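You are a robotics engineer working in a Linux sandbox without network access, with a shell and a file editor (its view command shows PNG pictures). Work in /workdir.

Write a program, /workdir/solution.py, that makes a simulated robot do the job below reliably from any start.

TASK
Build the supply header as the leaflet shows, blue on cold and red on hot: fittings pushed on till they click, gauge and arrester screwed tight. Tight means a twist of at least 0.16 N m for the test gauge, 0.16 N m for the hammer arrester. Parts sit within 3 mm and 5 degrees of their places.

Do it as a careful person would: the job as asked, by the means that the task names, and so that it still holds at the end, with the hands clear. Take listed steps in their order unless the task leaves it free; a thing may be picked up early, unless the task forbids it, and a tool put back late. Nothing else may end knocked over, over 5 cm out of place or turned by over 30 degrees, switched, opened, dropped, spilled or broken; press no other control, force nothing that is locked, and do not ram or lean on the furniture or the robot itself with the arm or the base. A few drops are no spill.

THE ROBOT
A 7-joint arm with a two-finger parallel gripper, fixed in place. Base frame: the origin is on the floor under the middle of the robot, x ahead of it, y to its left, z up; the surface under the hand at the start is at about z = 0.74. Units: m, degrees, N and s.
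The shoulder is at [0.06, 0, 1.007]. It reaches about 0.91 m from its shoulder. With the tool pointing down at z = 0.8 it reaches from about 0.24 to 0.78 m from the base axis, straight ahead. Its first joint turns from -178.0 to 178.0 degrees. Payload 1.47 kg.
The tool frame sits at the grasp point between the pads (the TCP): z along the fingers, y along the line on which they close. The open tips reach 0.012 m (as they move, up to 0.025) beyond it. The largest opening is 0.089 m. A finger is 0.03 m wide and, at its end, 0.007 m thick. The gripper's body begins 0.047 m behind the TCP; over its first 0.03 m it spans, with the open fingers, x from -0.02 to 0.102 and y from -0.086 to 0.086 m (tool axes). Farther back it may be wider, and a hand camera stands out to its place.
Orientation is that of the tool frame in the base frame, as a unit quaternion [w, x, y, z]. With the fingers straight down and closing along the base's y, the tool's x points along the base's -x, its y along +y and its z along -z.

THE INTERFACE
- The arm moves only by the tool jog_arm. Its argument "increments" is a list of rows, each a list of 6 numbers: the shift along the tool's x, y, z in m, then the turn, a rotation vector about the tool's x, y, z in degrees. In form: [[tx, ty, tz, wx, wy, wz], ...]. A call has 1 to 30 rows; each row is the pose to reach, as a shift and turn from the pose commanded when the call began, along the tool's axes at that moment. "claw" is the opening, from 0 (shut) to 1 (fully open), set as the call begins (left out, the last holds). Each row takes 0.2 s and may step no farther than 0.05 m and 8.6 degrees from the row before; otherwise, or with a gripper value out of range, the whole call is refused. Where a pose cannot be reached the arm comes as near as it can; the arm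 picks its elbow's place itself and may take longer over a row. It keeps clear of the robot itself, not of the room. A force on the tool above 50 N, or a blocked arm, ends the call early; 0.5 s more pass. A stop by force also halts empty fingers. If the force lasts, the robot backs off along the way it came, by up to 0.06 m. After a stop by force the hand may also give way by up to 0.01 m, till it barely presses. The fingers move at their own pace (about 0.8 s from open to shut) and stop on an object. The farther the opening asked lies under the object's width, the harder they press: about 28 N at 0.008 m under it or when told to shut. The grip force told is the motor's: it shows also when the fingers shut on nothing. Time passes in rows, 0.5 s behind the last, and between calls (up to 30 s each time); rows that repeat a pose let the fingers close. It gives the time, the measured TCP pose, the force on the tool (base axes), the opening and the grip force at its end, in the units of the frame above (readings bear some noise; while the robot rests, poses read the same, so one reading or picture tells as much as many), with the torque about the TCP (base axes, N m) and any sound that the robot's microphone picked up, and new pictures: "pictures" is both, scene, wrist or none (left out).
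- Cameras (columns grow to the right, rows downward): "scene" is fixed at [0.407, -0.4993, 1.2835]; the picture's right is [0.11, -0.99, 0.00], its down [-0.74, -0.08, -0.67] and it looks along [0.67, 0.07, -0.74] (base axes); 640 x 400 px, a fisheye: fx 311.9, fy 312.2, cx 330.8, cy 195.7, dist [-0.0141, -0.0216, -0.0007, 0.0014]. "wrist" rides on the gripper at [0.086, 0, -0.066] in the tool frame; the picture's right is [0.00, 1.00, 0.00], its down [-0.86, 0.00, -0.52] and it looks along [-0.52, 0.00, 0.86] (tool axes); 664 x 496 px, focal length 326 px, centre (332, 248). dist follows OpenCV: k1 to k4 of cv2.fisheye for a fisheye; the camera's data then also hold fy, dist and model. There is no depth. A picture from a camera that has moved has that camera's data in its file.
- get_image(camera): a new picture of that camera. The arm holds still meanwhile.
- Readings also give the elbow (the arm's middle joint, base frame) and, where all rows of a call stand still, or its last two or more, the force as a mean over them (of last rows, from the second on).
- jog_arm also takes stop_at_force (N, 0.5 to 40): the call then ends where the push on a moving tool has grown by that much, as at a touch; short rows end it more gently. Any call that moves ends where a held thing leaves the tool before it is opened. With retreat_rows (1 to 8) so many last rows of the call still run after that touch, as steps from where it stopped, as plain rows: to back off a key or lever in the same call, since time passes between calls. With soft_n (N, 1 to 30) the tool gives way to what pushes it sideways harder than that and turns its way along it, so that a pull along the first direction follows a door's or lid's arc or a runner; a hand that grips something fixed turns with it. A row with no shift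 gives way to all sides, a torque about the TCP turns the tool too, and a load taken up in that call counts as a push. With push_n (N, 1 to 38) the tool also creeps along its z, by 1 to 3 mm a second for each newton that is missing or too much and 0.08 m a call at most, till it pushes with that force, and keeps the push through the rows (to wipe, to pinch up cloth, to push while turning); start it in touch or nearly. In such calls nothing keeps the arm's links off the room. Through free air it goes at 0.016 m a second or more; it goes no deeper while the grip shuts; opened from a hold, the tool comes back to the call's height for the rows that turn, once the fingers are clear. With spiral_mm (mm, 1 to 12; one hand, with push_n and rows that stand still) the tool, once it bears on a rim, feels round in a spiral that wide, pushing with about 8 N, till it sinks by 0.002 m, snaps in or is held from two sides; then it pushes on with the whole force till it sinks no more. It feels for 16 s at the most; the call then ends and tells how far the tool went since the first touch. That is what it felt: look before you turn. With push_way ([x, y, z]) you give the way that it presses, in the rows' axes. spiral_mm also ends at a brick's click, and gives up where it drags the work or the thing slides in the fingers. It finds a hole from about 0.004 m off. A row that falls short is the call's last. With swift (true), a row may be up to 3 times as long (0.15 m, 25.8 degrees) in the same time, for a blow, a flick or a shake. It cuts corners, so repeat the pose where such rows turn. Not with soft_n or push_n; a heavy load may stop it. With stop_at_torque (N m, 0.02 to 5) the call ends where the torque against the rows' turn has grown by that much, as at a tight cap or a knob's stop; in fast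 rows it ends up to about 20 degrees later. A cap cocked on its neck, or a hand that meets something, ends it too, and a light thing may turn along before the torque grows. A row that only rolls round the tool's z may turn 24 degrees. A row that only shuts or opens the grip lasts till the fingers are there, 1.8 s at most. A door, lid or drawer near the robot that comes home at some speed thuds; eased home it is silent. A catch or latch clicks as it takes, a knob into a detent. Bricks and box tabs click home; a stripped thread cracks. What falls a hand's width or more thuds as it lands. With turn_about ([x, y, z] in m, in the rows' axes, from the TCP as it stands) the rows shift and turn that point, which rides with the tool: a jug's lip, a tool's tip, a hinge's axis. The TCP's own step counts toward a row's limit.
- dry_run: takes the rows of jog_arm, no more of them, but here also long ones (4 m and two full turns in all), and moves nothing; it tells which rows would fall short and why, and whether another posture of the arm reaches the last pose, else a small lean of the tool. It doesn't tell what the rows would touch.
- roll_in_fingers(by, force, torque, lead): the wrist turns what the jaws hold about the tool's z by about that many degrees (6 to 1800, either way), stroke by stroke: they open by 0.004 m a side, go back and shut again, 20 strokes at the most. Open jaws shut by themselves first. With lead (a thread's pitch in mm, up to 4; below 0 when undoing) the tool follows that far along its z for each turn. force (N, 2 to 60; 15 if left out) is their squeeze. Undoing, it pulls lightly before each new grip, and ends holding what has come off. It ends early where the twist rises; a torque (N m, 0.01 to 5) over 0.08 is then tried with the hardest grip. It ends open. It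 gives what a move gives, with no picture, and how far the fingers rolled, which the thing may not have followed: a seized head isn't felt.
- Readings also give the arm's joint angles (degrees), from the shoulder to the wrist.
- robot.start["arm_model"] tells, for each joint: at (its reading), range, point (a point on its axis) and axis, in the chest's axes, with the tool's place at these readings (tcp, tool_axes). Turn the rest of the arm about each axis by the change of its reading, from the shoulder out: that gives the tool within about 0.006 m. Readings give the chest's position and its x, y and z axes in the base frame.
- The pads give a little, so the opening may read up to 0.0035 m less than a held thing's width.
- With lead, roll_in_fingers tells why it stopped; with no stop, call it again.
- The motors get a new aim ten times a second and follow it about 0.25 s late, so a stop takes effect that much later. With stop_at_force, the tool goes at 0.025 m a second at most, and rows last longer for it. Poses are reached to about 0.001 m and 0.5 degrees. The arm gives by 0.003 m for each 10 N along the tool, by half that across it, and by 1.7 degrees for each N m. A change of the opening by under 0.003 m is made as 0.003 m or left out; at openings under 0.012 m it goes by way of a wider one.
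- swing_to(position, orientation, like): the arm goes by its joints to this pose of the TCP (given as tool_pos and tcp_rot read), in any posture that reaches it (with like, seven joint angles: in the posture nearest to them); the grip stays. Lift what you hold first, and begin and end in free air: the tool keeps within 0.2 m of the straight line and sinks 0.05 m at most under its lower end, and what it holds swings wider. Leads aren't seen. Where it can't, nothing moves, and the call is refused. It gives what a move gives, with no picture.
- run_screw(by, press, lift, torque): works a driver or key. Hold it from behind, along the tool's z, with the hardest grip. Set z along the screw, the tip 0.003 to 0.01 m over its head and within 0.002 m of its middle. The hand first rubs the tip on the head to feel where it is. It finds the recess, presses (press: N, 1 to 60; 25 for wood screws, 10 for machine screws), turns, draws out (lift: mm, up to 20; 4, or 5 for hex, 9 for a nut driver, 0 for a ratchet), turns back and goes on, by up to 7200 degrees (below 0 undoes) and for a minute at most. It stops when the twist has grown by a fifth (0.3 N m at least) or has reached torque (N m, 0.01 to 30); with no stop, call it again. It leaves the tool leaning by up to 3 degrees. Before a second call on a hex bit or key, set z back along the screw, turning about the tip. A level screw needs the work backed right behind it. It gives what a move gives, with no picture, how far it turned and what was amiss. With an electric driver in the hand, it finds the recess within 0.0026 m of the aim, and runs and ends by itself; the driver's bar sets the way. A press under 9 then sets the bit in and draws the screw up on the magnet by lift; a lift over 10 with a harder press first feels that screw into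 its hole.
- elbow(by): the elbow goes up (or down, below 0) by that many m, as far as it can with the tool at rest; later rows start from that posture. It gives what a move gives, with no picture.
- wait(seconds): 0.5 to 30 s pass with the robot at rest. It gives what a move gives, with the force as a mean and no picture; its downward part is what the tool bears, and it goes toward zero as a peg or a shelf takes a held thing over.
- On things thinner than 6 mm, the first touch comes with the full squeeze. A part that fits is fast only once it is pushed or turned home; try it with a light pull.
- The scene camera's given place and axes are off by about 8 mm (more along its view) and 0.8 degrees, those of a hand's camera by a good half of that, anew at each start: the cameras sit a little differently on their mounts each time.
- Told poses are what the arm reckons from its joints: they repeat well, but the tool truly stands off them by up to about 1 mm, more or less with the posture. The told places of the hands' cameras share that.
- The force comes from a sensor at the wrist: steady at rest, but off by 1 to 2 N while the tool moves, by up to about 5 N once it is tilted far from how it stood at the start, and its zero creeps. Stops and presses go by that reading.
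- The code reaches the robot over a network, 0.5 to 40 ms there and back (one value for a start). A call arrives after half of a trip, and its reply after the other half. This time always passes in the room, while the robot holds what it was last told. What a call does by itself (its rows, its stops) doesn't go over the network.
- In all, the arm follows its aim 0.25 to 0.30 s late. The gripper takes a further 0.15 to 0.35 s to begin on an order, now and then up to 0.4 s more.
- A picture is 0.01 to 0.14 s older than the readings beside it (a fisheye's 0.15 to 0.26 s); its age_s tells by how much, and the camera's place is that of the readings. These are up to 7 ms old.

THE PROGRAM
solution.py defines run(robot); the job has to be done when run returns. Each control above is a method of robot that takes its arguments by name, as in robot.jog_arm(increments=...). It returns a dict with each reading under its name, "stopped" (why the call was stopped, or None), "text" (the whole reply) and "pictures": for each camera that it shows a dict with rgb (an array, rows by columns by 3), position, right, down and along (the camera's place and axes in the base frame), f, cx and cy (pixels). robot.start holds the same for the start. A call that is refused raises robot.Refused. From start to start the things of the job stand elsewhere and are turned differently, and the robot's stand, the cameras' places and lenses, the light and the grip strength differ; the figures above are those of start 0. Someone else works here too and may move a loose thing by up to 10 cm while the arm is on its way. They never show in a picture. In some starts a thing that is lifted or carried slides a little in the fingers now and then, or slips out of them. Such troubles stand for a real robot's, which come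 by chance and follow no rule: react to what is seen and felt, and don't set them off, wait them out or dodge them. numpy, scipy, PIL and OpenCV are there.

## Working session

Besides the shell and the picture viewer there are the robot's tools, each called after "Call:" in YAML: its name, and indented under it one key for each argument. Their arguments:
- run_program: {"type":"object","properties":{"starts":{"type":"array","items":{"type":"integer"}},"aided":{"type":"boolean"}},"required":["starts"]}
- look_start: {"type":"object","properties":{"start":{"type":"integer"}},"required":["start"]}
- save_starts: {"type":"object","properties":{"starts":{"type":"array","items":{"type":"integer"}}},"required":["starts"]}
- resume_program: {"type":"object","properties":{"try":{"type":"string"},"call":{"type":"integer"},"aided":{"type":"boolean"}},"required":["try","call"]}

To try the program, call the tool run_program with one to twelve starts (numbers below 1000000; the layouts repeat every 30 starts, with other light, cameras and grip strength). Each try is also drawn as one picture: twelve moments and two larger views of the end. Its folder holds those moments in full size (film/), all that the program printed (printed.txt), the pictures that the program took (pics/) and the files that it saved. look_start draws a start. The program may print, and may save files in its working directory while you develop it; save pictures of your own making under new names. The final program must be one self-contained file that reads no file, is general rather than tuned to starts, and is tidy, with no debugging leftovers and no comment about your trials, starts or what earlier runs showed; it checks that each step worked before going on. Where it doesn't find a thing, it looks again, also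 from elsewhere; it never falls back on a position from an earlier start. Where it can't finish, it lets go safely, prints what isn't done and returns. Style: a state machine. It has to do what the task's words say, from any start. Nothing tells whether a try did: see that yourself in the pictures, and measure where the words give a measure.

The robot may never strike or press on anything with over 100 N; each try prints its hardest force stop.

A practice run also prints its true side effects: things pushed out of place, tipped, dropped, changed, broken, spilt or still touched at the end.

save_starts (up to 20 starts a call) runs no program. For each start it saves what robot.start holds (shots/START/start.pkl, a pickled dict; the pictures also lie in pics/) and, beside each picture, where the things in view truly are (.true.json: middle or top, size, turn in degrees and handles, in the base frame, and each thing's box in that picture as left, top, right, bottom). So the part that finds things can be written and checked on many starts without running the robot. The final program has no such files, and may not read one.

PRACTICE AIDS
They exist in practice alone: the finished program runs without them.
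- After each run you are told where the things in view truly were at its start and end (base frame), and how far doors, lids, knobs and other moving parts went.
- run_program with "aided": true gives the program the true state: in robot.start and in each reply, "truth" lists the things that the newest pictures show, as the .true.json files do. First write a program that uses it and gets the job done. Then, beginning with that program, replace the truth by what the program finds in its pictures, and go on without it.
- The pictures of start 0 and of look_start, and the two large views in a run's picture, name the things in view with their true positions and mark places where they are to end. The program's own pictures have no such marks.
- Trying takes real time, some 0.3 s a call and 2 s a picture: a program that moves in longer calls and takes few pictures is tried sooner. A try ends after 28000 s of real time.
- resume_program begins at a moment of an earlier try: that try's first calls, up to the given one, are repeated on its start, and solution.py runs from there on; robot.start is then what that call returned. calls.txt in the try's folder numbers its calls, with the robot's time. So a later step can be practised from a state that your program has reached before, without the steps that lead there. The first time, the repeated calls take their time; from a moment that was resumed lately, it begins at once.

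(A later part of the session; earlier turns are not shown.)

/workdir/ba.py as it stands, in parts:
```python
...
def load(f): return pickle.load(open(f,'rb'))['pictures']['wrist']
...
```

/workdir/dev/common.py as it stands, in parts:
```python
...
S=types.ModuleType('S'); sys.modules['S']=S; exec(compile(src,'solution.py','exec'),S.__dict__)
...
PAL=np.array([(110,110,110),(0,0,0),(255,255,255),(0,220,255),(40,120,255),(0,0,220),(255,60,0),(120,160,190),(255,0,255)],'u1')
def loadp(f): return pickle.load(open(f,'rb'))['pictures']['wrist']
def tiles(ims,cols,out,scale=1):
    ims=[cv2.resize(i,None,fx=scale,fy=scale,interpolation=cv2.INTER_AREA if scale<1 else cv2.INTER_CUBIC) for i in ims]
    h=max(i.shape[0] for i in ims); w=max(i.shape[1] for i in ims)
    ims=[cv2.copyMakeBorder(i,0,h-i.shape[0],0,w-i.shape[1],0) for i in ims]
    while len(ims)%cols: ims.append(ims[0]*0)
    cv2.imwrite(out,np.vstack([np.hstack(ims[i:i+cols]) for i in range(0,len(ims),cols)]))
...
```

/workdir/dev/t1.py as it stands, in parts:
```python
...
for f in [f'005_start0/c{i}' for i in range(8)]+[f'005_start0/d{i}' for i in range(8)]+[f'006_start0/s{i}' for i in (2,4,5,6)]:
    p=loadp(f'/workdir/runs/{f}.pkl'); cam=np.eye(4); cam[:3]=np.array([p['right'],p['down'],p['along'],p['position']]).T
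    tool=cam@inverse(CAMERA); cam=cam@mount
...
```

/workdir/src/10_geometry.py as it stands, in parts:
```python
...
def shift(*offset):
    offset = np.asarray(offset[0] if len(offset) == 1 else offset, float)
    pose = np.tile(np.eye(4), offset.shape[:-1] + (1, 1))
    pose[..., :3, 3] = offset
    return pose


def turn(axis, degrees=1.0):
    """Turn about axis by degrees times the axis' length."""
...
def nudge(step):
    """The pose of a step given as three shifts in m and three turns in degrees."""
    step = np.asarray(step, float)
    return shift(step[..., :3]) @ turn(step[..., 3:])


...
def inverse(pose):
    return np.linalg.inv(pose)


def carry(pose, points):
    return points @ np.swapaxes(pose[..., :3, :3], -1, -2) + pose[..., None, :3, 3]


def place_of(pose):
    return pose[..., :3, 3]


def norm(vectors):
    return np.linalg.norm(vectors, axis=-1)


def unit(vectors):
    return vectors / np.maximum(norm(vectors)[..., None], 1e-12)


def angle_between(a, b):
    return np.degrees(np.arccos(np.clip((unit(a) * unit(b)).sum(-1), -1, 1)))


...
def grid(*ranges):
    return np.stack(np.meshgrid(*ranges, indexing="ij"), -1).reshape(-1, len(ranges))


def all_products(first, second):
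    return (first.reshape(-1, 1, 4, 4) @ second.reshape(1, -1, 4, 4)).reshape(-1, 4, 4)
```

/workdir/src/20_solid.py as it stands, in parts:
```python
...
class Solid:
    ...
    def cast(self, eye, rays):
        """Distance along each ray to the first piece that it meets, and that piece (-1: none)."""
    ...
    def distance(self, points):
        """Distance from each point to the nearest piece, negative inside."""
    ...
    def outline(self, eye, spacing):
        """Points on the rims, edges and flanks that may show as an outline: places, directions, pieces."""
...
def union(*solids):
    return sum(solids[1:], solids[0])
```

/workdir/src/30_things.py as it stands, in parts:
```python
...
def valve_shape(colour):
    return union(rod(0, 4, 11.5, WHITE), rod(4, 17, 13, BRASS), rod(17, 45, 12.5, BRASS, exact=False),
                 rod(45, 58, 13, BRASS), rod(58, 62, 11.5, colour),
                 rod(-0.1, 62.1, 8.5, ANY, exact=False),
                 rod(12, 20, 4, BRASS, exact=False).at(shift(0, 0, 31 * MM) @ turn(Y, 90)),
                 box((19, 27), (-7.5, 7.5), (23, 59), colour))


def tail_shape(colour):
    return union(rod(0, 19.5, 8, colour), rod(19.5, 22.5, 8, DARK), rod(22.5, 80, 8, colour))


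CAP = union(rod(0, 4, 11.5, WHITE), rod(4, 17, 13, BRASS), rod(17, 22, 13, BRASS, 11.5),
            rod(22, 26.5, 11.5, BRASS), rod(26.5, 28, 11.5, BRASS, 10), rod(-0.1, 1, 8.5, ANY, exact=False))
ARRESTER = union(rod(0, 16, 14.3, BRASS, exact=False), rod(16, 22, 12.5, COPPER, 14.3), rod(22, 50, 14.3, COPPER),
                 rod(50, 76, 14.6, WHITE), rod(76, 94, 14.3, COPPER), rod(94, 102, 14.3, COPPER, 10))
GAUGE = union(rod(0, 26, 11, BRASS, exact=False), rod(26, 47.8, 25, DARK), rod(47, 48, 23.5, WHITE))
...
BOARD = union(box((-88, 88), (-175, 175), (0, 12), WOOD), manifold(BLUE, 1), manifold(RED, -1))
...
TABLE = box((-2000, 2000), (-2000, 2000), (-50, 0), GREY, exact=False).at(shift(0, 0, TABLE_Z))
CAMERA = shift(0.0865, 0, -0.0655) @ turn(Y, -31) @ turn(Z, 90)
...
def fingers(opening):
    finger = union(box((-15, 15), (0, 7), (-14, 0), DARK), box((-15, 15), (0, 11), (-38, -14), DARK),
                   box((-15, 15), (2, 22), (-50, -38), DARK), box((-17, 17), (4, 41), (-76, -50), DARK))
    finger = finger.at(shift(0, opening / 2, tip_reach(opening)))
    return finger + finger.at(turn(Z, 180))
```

View /workdir/tmp/a.png

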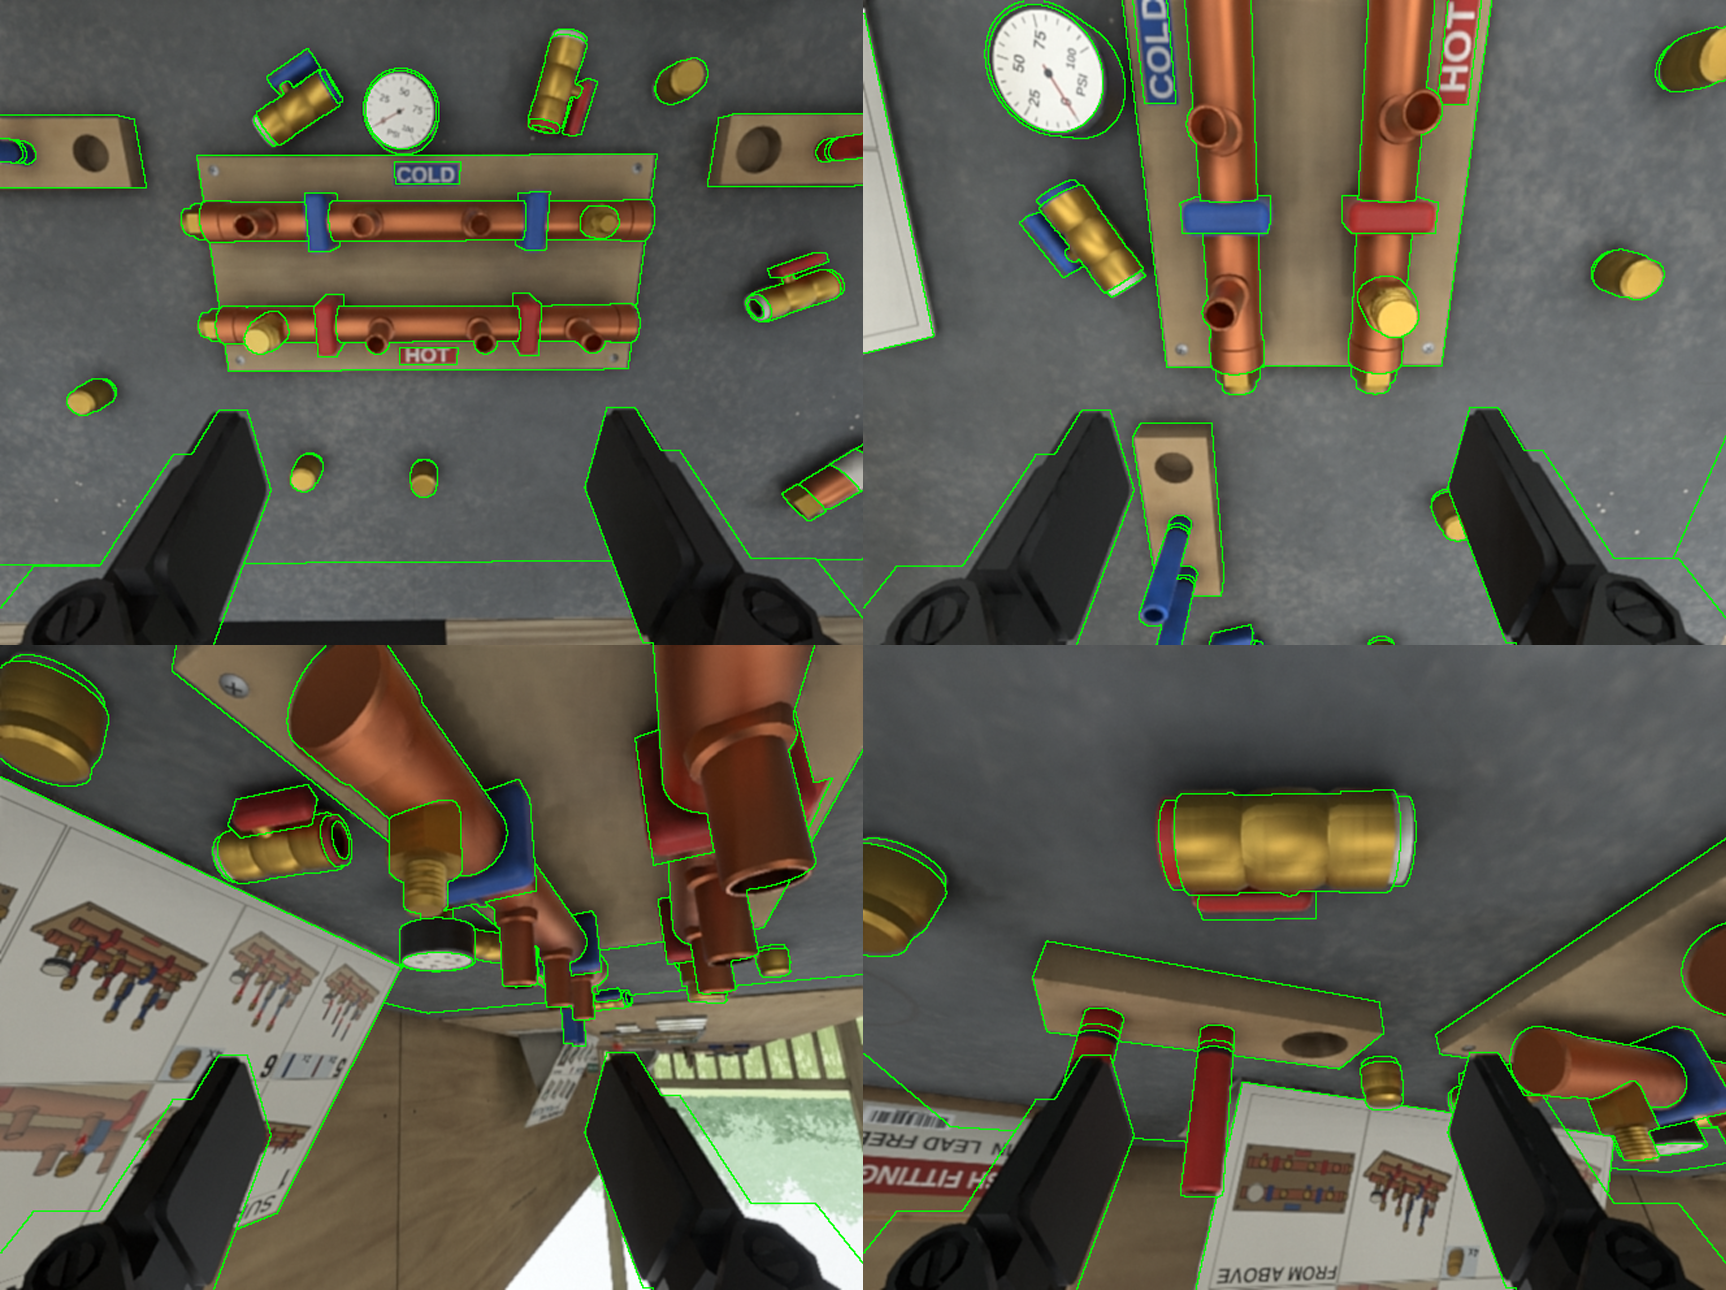

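View /workdir/tmp/b.png

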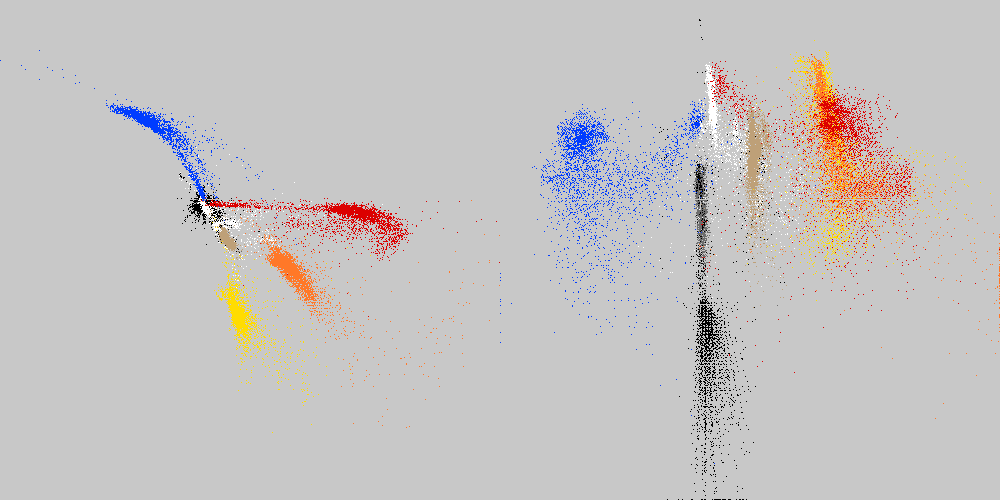

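```bash
cd /workdir
python3 - <<'E'
s=open('src/30_things.py').read()
s=s.replace('''box((-15, 15), (0, 7), (-14, 0), DARK), box((-15, 15), (0, 11), (-38, -14), DARK),
                   box((-15, 15), (2, 22), (-50, -38), DARK), box((-17, 17), (4, 41), (-76, -50), DARK))''','''box((-15, 15), (0, 7), (-16, 0), DARK), box((-15, 15), (0, 10), (-44, -16), DARK),
                   box((-15, 15), (2, 18), (-52, -44), DARK), box((-16, 16), (4, 41), (-76, -52), DARK))''')
s+='''@dataclass(eq=False)
class Kind:
    name: str
    shape: Solid
    length: float
    radius: float
    colour: int              # what shows most of it
    grips: tuple             # heights on its axis where the finger tips may end, best first
    lever: float = 0.0       # how far the lever stands out beyond the body
    lead: float = 0.0        # pitch in mm if it is screwed on

    def __post_init__(self):
        self.skin = self.shape.skin(self.radius / 1.6)
        self.fine_skin = self.shape.skin(self.radius / 4)

    def resting_poses(self):
        """The ways it can rest on the table, with its middle over the origin; the usual ones first."""
        spins = turn(Z, np.arange(0, 360, 15.0))
        ends = spins if self.lever else spins[:1]
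        middle = shift(0, 0, -self.length / 2)
        standing = shift(0, 0, TABLE_Z + self.length / 2) @ ends
        lying = shift(0, 0, TABLE_Z + self.radius) @ spins @ turn(X, 90)
        rolls = (-11, 191) if self.lever else (0,)
        return [standing @ middle, *[lying @ turn(Z, roll) @ middle for roll in rolls],
                standing @ turn(X, 180) @ middle]


END_CAP = Kind("end cap", CAP, 0.028, 0.013, BRASS, (0.004,))
TEST_GAUGE = Kind("test gauge", GAUGE, 0.048, 0.025, WHITE, (0.027,), lead=1.8)
HAMMER_ARRESTER = Kind("hammer arrester", ARRESTER, 0.102, 0.0145, COPPER, (0.06,), lead=1.8)
BLUE_VALVE = Kind("blue valve", valve_shape(BLUE), 0.062, 0.013, BRASS, (0.03,), lever=0.014)
RED_VALVE = Kind("red valve", valve_shape(RED), 0.062, 0.013, BRASS, (0.03,), lever=0.014)
BLUE_TAIL = Kind("blue tail", tail_shape(BLUE), 0.080, 0.008, BLUE, (0.03,))
RED_TAIL = Kind("red tail", tail_shape(RED), 0.080, 0.008, RED, (0.03,))
KINDS = (END_CAP, TEST_GAUGE, HAMMER_ARRESTER, BLUE_VALVE, RED_VALVE, BLUE_TAIL, RED_TAIL)


@dataclass(eq=False)
class Part:
    kind: Kind
    pose: np.ndarray

    @property
    def solid(self):
        return self.kind.shape.at(self.pose)

    @property
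    def middle(self):
        return place_of(self.pose) + self.pose[:3, 2] * self.kind.length / 2

    @property
    def tilt(self):
        return angle_between(self.pose[:3, 2], Z)


'''
open('src/30_things.py','w').write(s)
E
cat > src/40_vision.py <<'E'
# ---------------------------------------------------------------- seeing

# Colours relative to the table's grey: log red/green, log blue/green, their spread along and
# across that hue, log brightness and its spread.
COLOURS = np.array([[0.001, 0.00, 0.06, 0.06, -0.08, 0.25], [0.03, -0.03, 0.12, 0.12, -1.2, 0.40],
                    [0.04, -0.06, 0.08, 0.07, 0.75, 0.25], [0.25, -0.76, 0.18, 0.07, 0.35, 0.60],
                    [0.60, -0.47, 0.18, 0.07, 0.20, 0.60], [1.00, -0.10, 0.25, 0.10, 0.40, 0.50],
                    [-0.36, 0.53, 0.20, 0.12, 0.25, 0.50], [0.165, -0.25, 0.06, 0.05, 0.25, 0.35]], np.float32)


class Picture:
    """A wrist picture with the chance of each colour at each pixel."""

    def __init__(self, shot, tool, opening, mount, around):
        self.rgb = np.asarray(shot["rgb"], np.float32)
        self.focal, self.centre = shot["f"], np.array([shot["cx"], shot["cy"]]) - 0.5
        self.size = np.array(self.rgb.shape[1::-1])
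        self.told = shift(shot["position"])
        self.told[:3, :3] = Rotation.from_matrix(np.c_[shot["right"], shot["down"], shot["along"]]).as_matrix()
        self.camera, self.tool = self.told @ mount, tool
        self.fingers = fingers(opening).at(tool)
        self.chances = self.classify(self.colours_of(around + self.fingers, 8) == GREY)

    def classify(self, on_table):
        logs = np.log(cv2.GaussianBlur(self.rgb, (0, 0), 0.6) + 4)
        sample = logs[on_table & (np.ptp(logs, axis=2) < 0.35) & (logs.max(2) > 3.5)]
        logs = logs - np.median(sample if len(sample) > 2000 else logs.reshape(-1, 3), axis=0)
        red, blue, bright = logs[..., 0] - logs[..., 1], logs[..., 2] - logs[..., 1], logs.max(2)
        chances = []
        for a, b, along, across, level, spread in COLOURS:
            hue = np.hypot(a, b)
            misfit = (((red * a + blue * b) / hue - hue) / along) ** 2 + ((blue * a - red * b) / hue / across) ** 2
            misfit += ((bright - level) / spread) ** 2
            chances.append((1 + misfit / 12) ** -7.5 / (along * across * spread))
        return np.array(chances) / sum(chances)

    def project(self, points, camera=None):
        seen = carry(inverse(self.camera if camera is None else camera), points)
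        return self.centre + self.focal * seen[..., :2] / np.maximum(seen[..., 2:], 1e-3)

    def rays(self, pixels, camera=None):
        camera = self.camera if camera is None else camera
        return unit(np.c_[(pixels - self.centre) / self.focal, np.ones(len(pixels))]) @ camera[:3, :3].T

    def frames(self, pixels, border=0):
        return ((pixels >= border) & (pixels <= self.size - 1 - border)).all(-1)

    def colours_of(self, solid, step=2):
        """The picture that this solid alone would give, -1 where it isn't."""
        rows, columns = (np.arange(0, n, step) + (step - 1) / 2 for n in self.size[::-1])
        _, piece = solid.cast(place_of(self.camera), self.rays(grid(rows, columns)[:, ::-1]))
        colours = np.where(piece < 0, -1, solid.colour[piece]).reshape(len(rows), len(columns))
        return np.kron(colours, np.ones((step, step), np.int8))[:self.size[1], :self.size[0]]

    def evidence(self, known):
        """For each colour, -1 to 1: how much each pixel speaks for a new thing of that colour.
        Pixels that the known things account for say nothing."""
        evidence = np.concatenate([2 * self.chances - 1, np.zeros_like(self.chances[:1])])
        self.discount(evidence, known + self.fingers)
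        return evidence

    def discount(self, evidence, solid):
        expected, seen = self.colours_of(solid), self.chances.argmax(0)
        for colour in set(np.unique(expected)) - {-1, GREY}:
            near = cv2.dilate((expected == colour).astype(np.uint8), np.ones((7, 7))) > 0
            if colour == ANY:
                evidence[:, near] = 0
            elif colour == WOOD:
                evidence[WOOD, near] = 0
            else:
                evidence[:, near & (seen == colour)] = 0

    def agreement(self, evidence, skin, poses):
        """For each pose: the area of the skin that the picture bears out less the area that it
        belies, and the area on which the picture has a say."""
        places, normals, colours = skin
        score, say = np.zeros((2, len(poses)))
        middles = carry(poses, places.mean(0)[None])[:, 0]
        framed = np.flatnonzero(self.frames(self.project(middles), -60))
        for some in np.array_split(framed, 1 + len(framed) * len(places) // 200000):
            seen = (inverse(self.camera) @ poses[some]).astype(np.float32)
            x, y, z = np.moveaxis(seen[:, :3] @ np.c_[places, np.ones(len(places))].T.astype(np.float32), 1, 0)
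            eyes = -np.einsum("nij,ni->nj", seen[:, :3, :3], seen[:, :3, 3])
            area = np.maximum(eyes @ normals.T - (places * normals).sum(1), 0) / np.sqrt(x * x + y * y + z * z)
            scale = self.focal / np.maximum(z, 1e-3)
            u, v = (x * scale + self.centre[0] + 0.5).astype(int), (y * scale + self.centre[1] + 0.5).astype(int)
            inside = (u > 0) & (u < self.size[0]) & (v > 0) & (v < self.size[1])
            value = area * inside * evidence[colours, v * inside, u * inside]
            score[some], say[some] = value.sum(1), abs(value).sum(1)
        return score, say

    def sample(self, image, pixels):
        pixels = pixels.astype(np.float32)
        return cv2.remap(image, pixels[..., 0], pixels[..., 1], cv2.INTER_LINEAR, borderMode=cv2.BORDER_REPLICATE)

    def edges(self, camera, solid, others, reach):
        """Looks for the solid's outline within reach pixels of where it should be. Gives the outline
        points that were found, their normals and places in the picture, and how many were tried."""
        eye, scene = place_of(camera), solid + others + self.fingers
        spacing = 4 * norm(place_of(solid.frame) - eye).min() / self.focal
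        points, ways, pieces = solid.outline(eye, spacing)
        pixels = self.project(points, camera)
        normals = unit(self.project(points + 0.1 * MM * ways, camera) - pixels)[:, ::-1] * [1, -1]
        keep = self.frames(pixels, reach + 4)
        points, pixels, normals, pieces = points[keep], pixels[keep], normals[keep], pieces[keep]
        probes = pixels + np.array([-2.5, -0.3, 0.3, 2.5])[:, None, None] * normals
        depth, piece = (a.reshape(4, -1) for a in scene.cast(eye, self.rays(probes.reshape(-1, 2), camera)))
        colour = np.where(piece < 0, ANY, scene.colour[piece])
        flip = piece[2] == pieces
        normals[flip], colour[:, flip] = -normals[flip], colour[::-1, flip]
        keep = ((piece[1] == pieces) != flip) & (colour[0] == colour[1]) & (colour[2] == colour[3])
        keep &= (colour[1] != colour[2]) & (colour[1] != ANY) & (depth[1:3].min(0) > norm(points - eye) - 4 * MM)
        points, pixels, normals, inner, outer = (a[keep] for a in (points, pixels, normals, colour[1], colour[2]))
        if not len(points):
            return points, normals, pixels, 0
        offsets, each = np.arange(-reach - 3, reach + 3.1, 0.5), np.arange(len(points))
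        lines = pixels[:, None] + offsets[:, None] * normals[:, None]
        chances = np.array([self.sample(chance, lines) for chance in self.chances])
        plain = np.isin(outer, (GREY, DARK, ANY)) & (inner > WHITE)
        beyond = np.where(plain[:, None], 1 - chances[inner, each], chances[np.minimum(outer, WOOD), each])
        total = np.cumsum(chances[inner, each] - beyond, axis=1)
        drop = (total[:, 5:-7] + total[:, 6:-6] - total[:, :-12] - total[:, 12:]) / 11
        best = (drop - 0.1 * abs(offsets[6:-6]) / reach).argmax(1)
        pixels = pixels + offsets[6:-6][best, None] * normals
        pixels = pixels + self.edge_offset(pixels, normals)[:, None] * normals
        keep = drop[each, best] > 0.45
        return points[keep], normals[keep], pixels[keep], len(points)

    def edge_offset(self, pixels, normals):
        """Where along the normals the inner colour has half given way to the outer one. A change of
        hue counts for more than one of brightness, as round things are shaded towards their outline."""
        offsets = np.arange(-3, 3.1, 0.5)
        line = self.sample(self.rgb, pixels[:, None] + offsets[:, None] * normals[:, None])
        inner, outer = line[:, :2].mean(1), line[:, -2:].mean(1)
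        change = outer - inner
        change -= SHADING * unit(inner) * (change * unit(inner)).sum(1, keepdims=True)
        share = ((line[:, 2:-2] - inner[:, None]) * change[:, None]).sum(2)
        share /= np.maximum(((outer - inner) * change).sum(1, keepdims=True), 1e-6)
        return 2.25 - 0.5 * np.clip(share, -0.2, 1.2).sum(1)


SHADING = 0.9


def fit_outlines(pictures, arrange, spread, others, reaches=(6, 3, 2)):
    """Finds the numbers, each within about its spread of zero, for which the things that
    arrange(numbers, i) gives as (camera, [(shape, pose), ...]) show as in picture i.
    Gives them with the share of each thing's outline that is matched."""
    numbers, spread = np.zeros(len(spread)), np.asarray(spread, float)

    def misses(numbers):
        layouts = [arrange(numbers, i) for i in range(len(pictures))]
        return np.concatenate([
            ((pictures[i].project(points, inverse(layouts[i][1][j][1]) @ layouts[i][0]) - pixels) * normals).sum(1)
            for i, j, points, normals, pixels, _ in found])

    for reach in reaches:
        found = []
        for i, picture in enumerate(pictures):
            camera, things = arrange(numbers, i)
            solids = [shape.at(pose) for shape, pose in things]
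            for j, solid in enumerate(solids):
                points, *rest = picture.edges(camera, solid, union(others, *solids[:j], *solids[j + 1:]), reach)
                found.append((i, j, carry(inverse(things[j][1]), points), *rest))
        miss = misses(numbers)
        slopes = np.array([(misses(numbers + 0.01 * row) - miss) / 0.01 for row in np.diag(spread)]).T
        step = np.zeros(len(spread))
        for width in np.geomspace(reach, max(0.5, reach / 5), 8):
            weighted = slopes.T / (1 + ((miss + slopes @ step) / width) ** 2) / 2
            step = -np.linalg.solve(weighted @ slopes + np.eye(len(spread)), weighted @ miss + numbers / spread)
        numbers = numbers + step * spread
    owner = np.concatenate([np.full(len(entry[2]), entry[1]) for entry in found])
    matched = owner[abs(misses(numbers)) < 1.2]
    return numbers, [(matched == j).sum() / max(10, sum(entry[5] for entry in found if entry[1] == j))
                     for j in range(len(things))]


class Search:
    """Looks for things in some pictures by what the known things leave unexplained."""

    def __init__(self, pictures, known):
        self.views = [(picture, picture.evidence(known)) for picture in pictures]

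    def discount(self, solid):
        for picture, evidence in self.views:
            if picture.frames(picture.project(place_of(solid.frame)), -40).any():
                picture.discount(evidence, solid)

    def rate(self, skin, poses):
        return sum(np.array(picture.agreement(evidence, skin, poses)) for picture, evidence in self.views)

    def spots(self, colour, height, pitch):
        """Places on a grid at which something of this colour shows at this height, at z = 0."""
        cells = []
        for picture, evidence in self.views:
            solid = cv2.erode((evidence[colour] > 0.3).astype(np.uint8), np.ones((3, 3)))
            rays, eye = picture.rays(np.argwhere(solid)[:, ::-1]), place_of(picture.camera)
            rays = rays[rays[:, 2] < -0.4]
            cells.append(np.round((eye + rays * (height - eye[2]) / rays[:, 2:]) / pitch)[:, :2])
        cells = np.unique(np.concatenate(cells) @ [1, 1j]) * pitch
        return np.c_[cells.real, cells.imag, np.zeros(len(cells))]

    def climb(self, skin, pose, steps, rounds=4):
        """Improves a pose by ever smaller steps: shifts and turns about its middle, in base axes."""
        steps = np.asarray(steps, float)
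        moves = nudge(grid(*[(0, -step, step) if step else (0,) for step in steps]))
        for _ in range(rounds):
            middle = shift(carry(pose, skin[0].mean(0)[None])[0])
            for _ in range(3):
                poses = middle @ moves @ inverse(middle) @ pose
                best = self.rate(skin, poses)[0].argmax()
                pose = poses[best]
                if best == 0:
                    break
            steps = steps / 2
            moves = nudge(grid(*[(0, -step, step) if step else (0,) for step in steps]))
        return pose

    def best_of(self, shape, spacing, poses, steps):
        """The best pose of a large thing near one of these, and how well it is borne out (-1 to 1)."""
        skin = shape.skin(spacing)
        if not len(poses):
            return np.eye(4), -1.0
        rough = [values[::max(1, len(skin[0]) // 250)] for values in skin]
        scores = self.rate(rough, poses)[0]
        poses = np.array([self.climb(skin, poses[i], steps) for i in np.argsort(-scores)[:4]])
        score, say = self.rate(skin, poses)
        best = score.argmax()
        return poses[best], score[best] / max(say[best], 0.25 * norm(skin[1]).sum() / 2)

    def candidates(self, kind, wanted):
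        """Likely resting poses of this kind of part at the places that wanted() lets through."""
        for poses in kind.resting_poses():
            spots = self.spots(kind.colour, Part(kind, poses[0]).middle[2], 0.006)
            spots = spots[wanted(spots)]
            poses = all_products(shift(spots), poses).reshape(len(spots), len(poses), 4, 4)
            score, say = self.rate(kind.skin, poses.reshape(-1, 4, 4)).reshape(2, *poses.shape[:2])
            score[score < 0.15 * say + 0.02 * kind.length * kind.radius] = 0
            while score.any():
                spot, way = np.unravel_index(score.argmax(), score.shape)
                score[norm(spots - spots[spot]) < 0.02] = 0
                yield Part(kind, self.climb(kind.fine_skin, poses[spot, way], [0.003, 0.003, 0, 0, 0, 6], 3))

    def parts(self, kinds, wanted):
        """The parts in view, found one after the other by how much each explains."""
        found, left = [], [part for kind in kinds for part in self.candidates(kind, wanted)]
        ratings = [self.rate(part.kind.fine_skin, part.pose[None])[:, 0] for part in left]
        while left:
            best = np.argmax([score * (1 - 0.0004 * part.tilt) for part, (score, _) in zip(left, ratings)])
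            part, (score, say) = left.pop(best), ratings.pop(best)
            if score > 0.4 * say and score > 0.6 * part.kind.length * part.kind.radius:
                part.score = score / say, score / (2 * part.kind.length * part.kind.radius)
                found.append(part)
                self.discount(part.solid)
                for i, other in enumerate(left):
                    if part.solid.distance(other.middle) < other.kind.radius * 0.7:
                        ratings[i] = np.zeros(2)
                    elif norm(other.middle - part.middle) < 0.15 and ratings[i][0] > 0:
                        again = self.rate(other.kind.fine_skin, other.pose[None])[:, 0]
                        ratings[i] = again * (again[0] > 0.5 * ratings[i][0])
        return found


E
cat >> dev/common.py <<'E'
def pic(p,mount=np.eye(4),around=None,opening=0.0887):
    cam=np.eye(4); cam[:3]=np.array([p['right'],p['down'],p['along'],p['position']]).T
    return Picture(p,cam@inverse(CAMERA),opening,mount,TABLE if around is None else around)
def overlay(P,solid,camera=None):
    im=np.ascontiguousarray(P.rgb[...,::-1].astype('u1')); old=P.camera
    if camera is not None: P.camera=camera
    lab=P.colours_of(solid,1); P.camera=old
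    im[cv2.morphologyEx((lab+1).astype('u1'),cv2.MORPH_GRADIENT,np.ones((2,2)))>0]=(0,255,0); return im
def classes(P): return PAL[P.chances.argmax(0)]
E
cat > dev/t2.py <<'E'
from common import *
ims=[]
for s in (1,3,6,7,11,16,22,27):
    P=pic(pickle.load(open(f'/workdir/shots/{s}/start.pkl','rb'))['pictures']['wrist']); ims.append(classes(P))
tiles(ims,4,'/workdir/tmp/a.png',0.7)
Ps=[pic(loadp(f'/workdir/runs/005_start0/{f}.pkl')) for f in [f'c{i}' for i in range(8)]+[f'd{i}' for i in range(8)]]
B0=shift(0.61,-0.11,TABLE_Z)
def calib(Ps):
    def arrange(x,i): return Ps[i].told@nudge(x[:6])@nudge(x[9+6*i:15+6*i]),[(BOARD,B0@nudge([x[6],x[7],0,0,0,x[8]]))]
    t0=time.time(); x,q=fit_outlines(Ps,arrange,[.004]*3+[.5]*3+[.005,.005,2]+([.0004]*3+[.04]*3)*len(Ps),TABLE,(10,5,2,2))
    print(x[:3]*1000,x[3:6],x[6:8]*1000,x[8].round(3),q,round(time.time()-t0,1)); return x
for sh in (0,0.9):
    S.SHADING=sh
    x=calib(Ps); calib(Ps[0:8:2]); calib(Ps[1:8:2]); calib(Ps[8::2])
print((x[9:].reshape(-1,6)*[1000,1000,1000,1,1,1]).round(2)); np.save('/workdir/cal0b.npy',x)
E
cd dev; python3 t2.py
```

```text
[ 0.7996  0.5825 -2.7918] [0.1508 0.3815 0.2897] [-0.8049  0.3523] 0.076 [np.float64(0.8703418540190946)] 3.3
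[ 0.4838 -0.7485 -2.982 ] [-0.05    0.4307  0.2531] [-0.9512  0.4758] 0.131 [np.float64(0.8951841359773371)] 0.6
[ 0.3746  0.1752 -2.8953] [0.1253 0.4905 0.19  ] [-0.8027  0.4373] 0.238 [np.float64(0.8962490023942538)] 0.5
[ 1.4221  0.6409 -2.6849] [0.1354 0.2442 0.2833] [-0.8095  0.1261] 0.021 [np.float64(0.8469125214408233)] 0.5
[ 0.8254  0.5783 -2.4878] [0.1627 0.3756 0.2878] [-0.7504  0.3504] 0.083 [np.float64(0.8809401621677102)] 3.7
[ 0.5628 -0.3426 -2.5223] [0.0245 0.4311 0.1951] [-0.9378  0.467 ] 0.186 [np.float64(0.8983394086674767)] 0.6
[ 0.5229  0.1443 -2.5439] [0.1322 0.4694 0.1738] [-0.7417  0.4428] 0.259 [np.float64(0.8903508771929824)] 0.7
[ 1.2659  0.6819 -2.4636] [0.1557 0.2685 0.2909] [-0.7256  0.1194] 0.034 [np.float64(0.8853585229712323)] 0.6
[[-0.02  0.2  -0.08 -0.02  0.   -0.  ]
 [ 0.07 -0.06 -0.13  0.    0.    0.01]
 [ 0.16 -0.    0.1  -0.    0.01  0.01]
 [ 0.23 -0.22  0.03  0.01  0.01  0.03]
 [-0.18 -0.36 -0.04  0.02 -0.   -0.02]
 [ 0.14 -0.23  0.11  0.02 -0.    0.01]
 [ 0.   -0.05  0.09 -0.01 -0.01  0.01]
 [-0.04 -0.14 -0.09  0.    0.   -0.  ]
 [-0.13 -0.09 -0.1  -0.   -0.02 -0.02]
 [ 0.05 -0.04 -0.07  0.02  0.   -0.01]
 [ 0.19  0.76  0.28 -0.03  0.   -0.02]
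 [-0.06  0.27  0.04 -0.01 -0.01 -0.  ]
 [ 0.03 -0.16 -0.07  0.01 -0.   -0.  ]
 [-0.12  0.51  0.17 -0.01 -0.    0.01]
 [-0.07 -0.12 -0.19  0.    0.01  0.01]
 [-0.24 -0.28 -0.09  0.    0.01 -0.02]]
```

View /workdir/tmp/a.png

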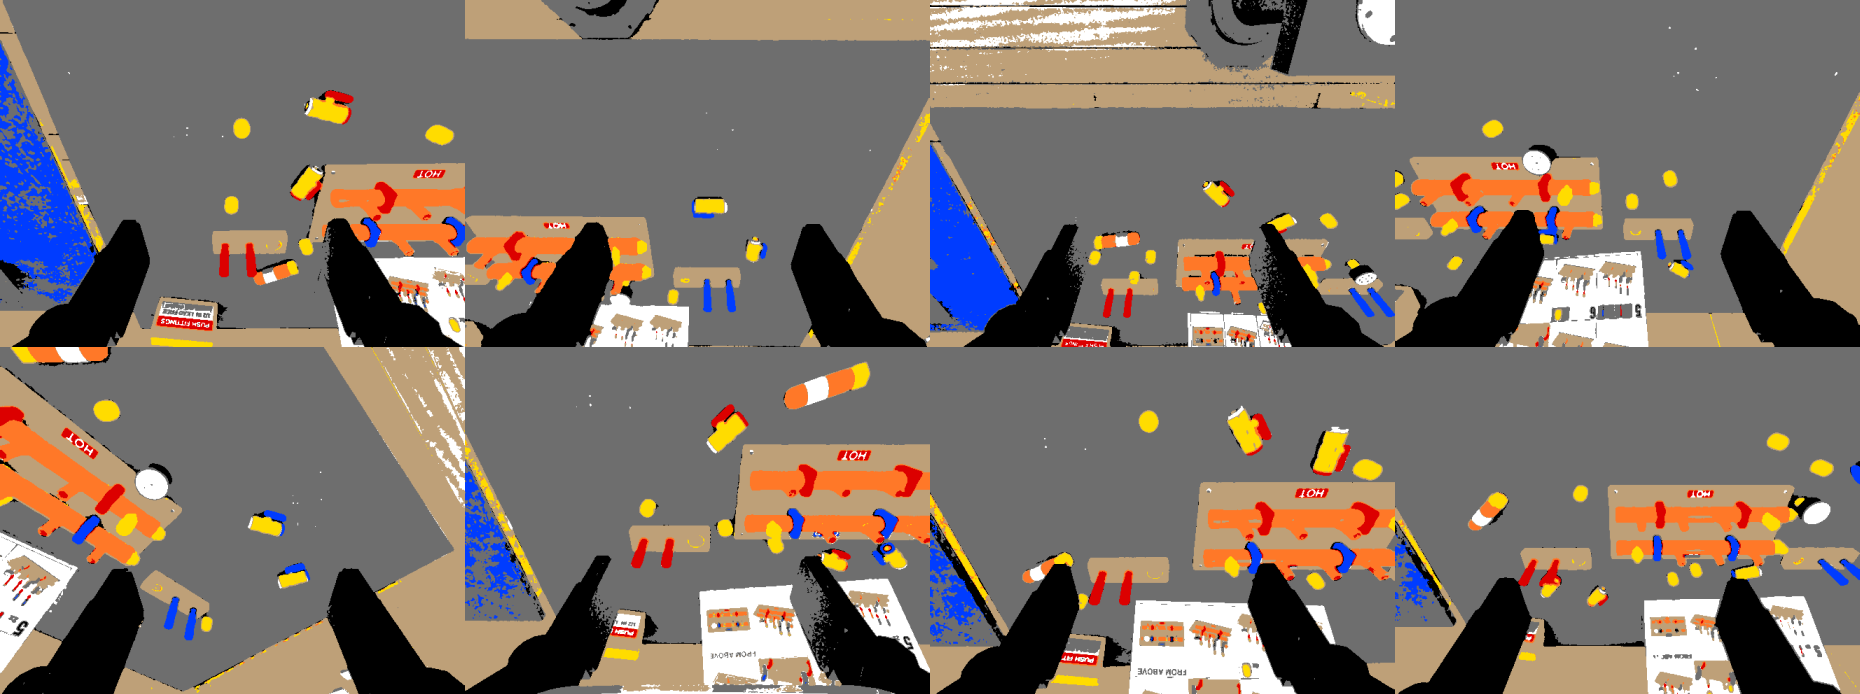

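```bash
cd /workdir; ls; wc -l src/* dev/* *.py
```

```text
ba.py
cal0.npy
cal0b.npy
dev
dump.py
dump2.py
kin.py
lib0.py
lib1.py
montage.py
ortho.py
pics
prof.py
runs
shots
show.py
solution.py
src
start0
tmp
   82 src/10_geometry.py
  142 src/20_solid.py
  112 src/30_things.py
  263 src/40_vision.py
   27 dev/common.py
   31 dev/t1.py
   15 dev/t2.py
   37 ba.py
   19 dump.py
   21 dump2.py
   30 kin.py
   33 lib0.py
   20 lib1.py
   13 montage.py
   36 ortho.py
   22 prof.py
    8 show.py
  125 solution.py
 1036 total
```

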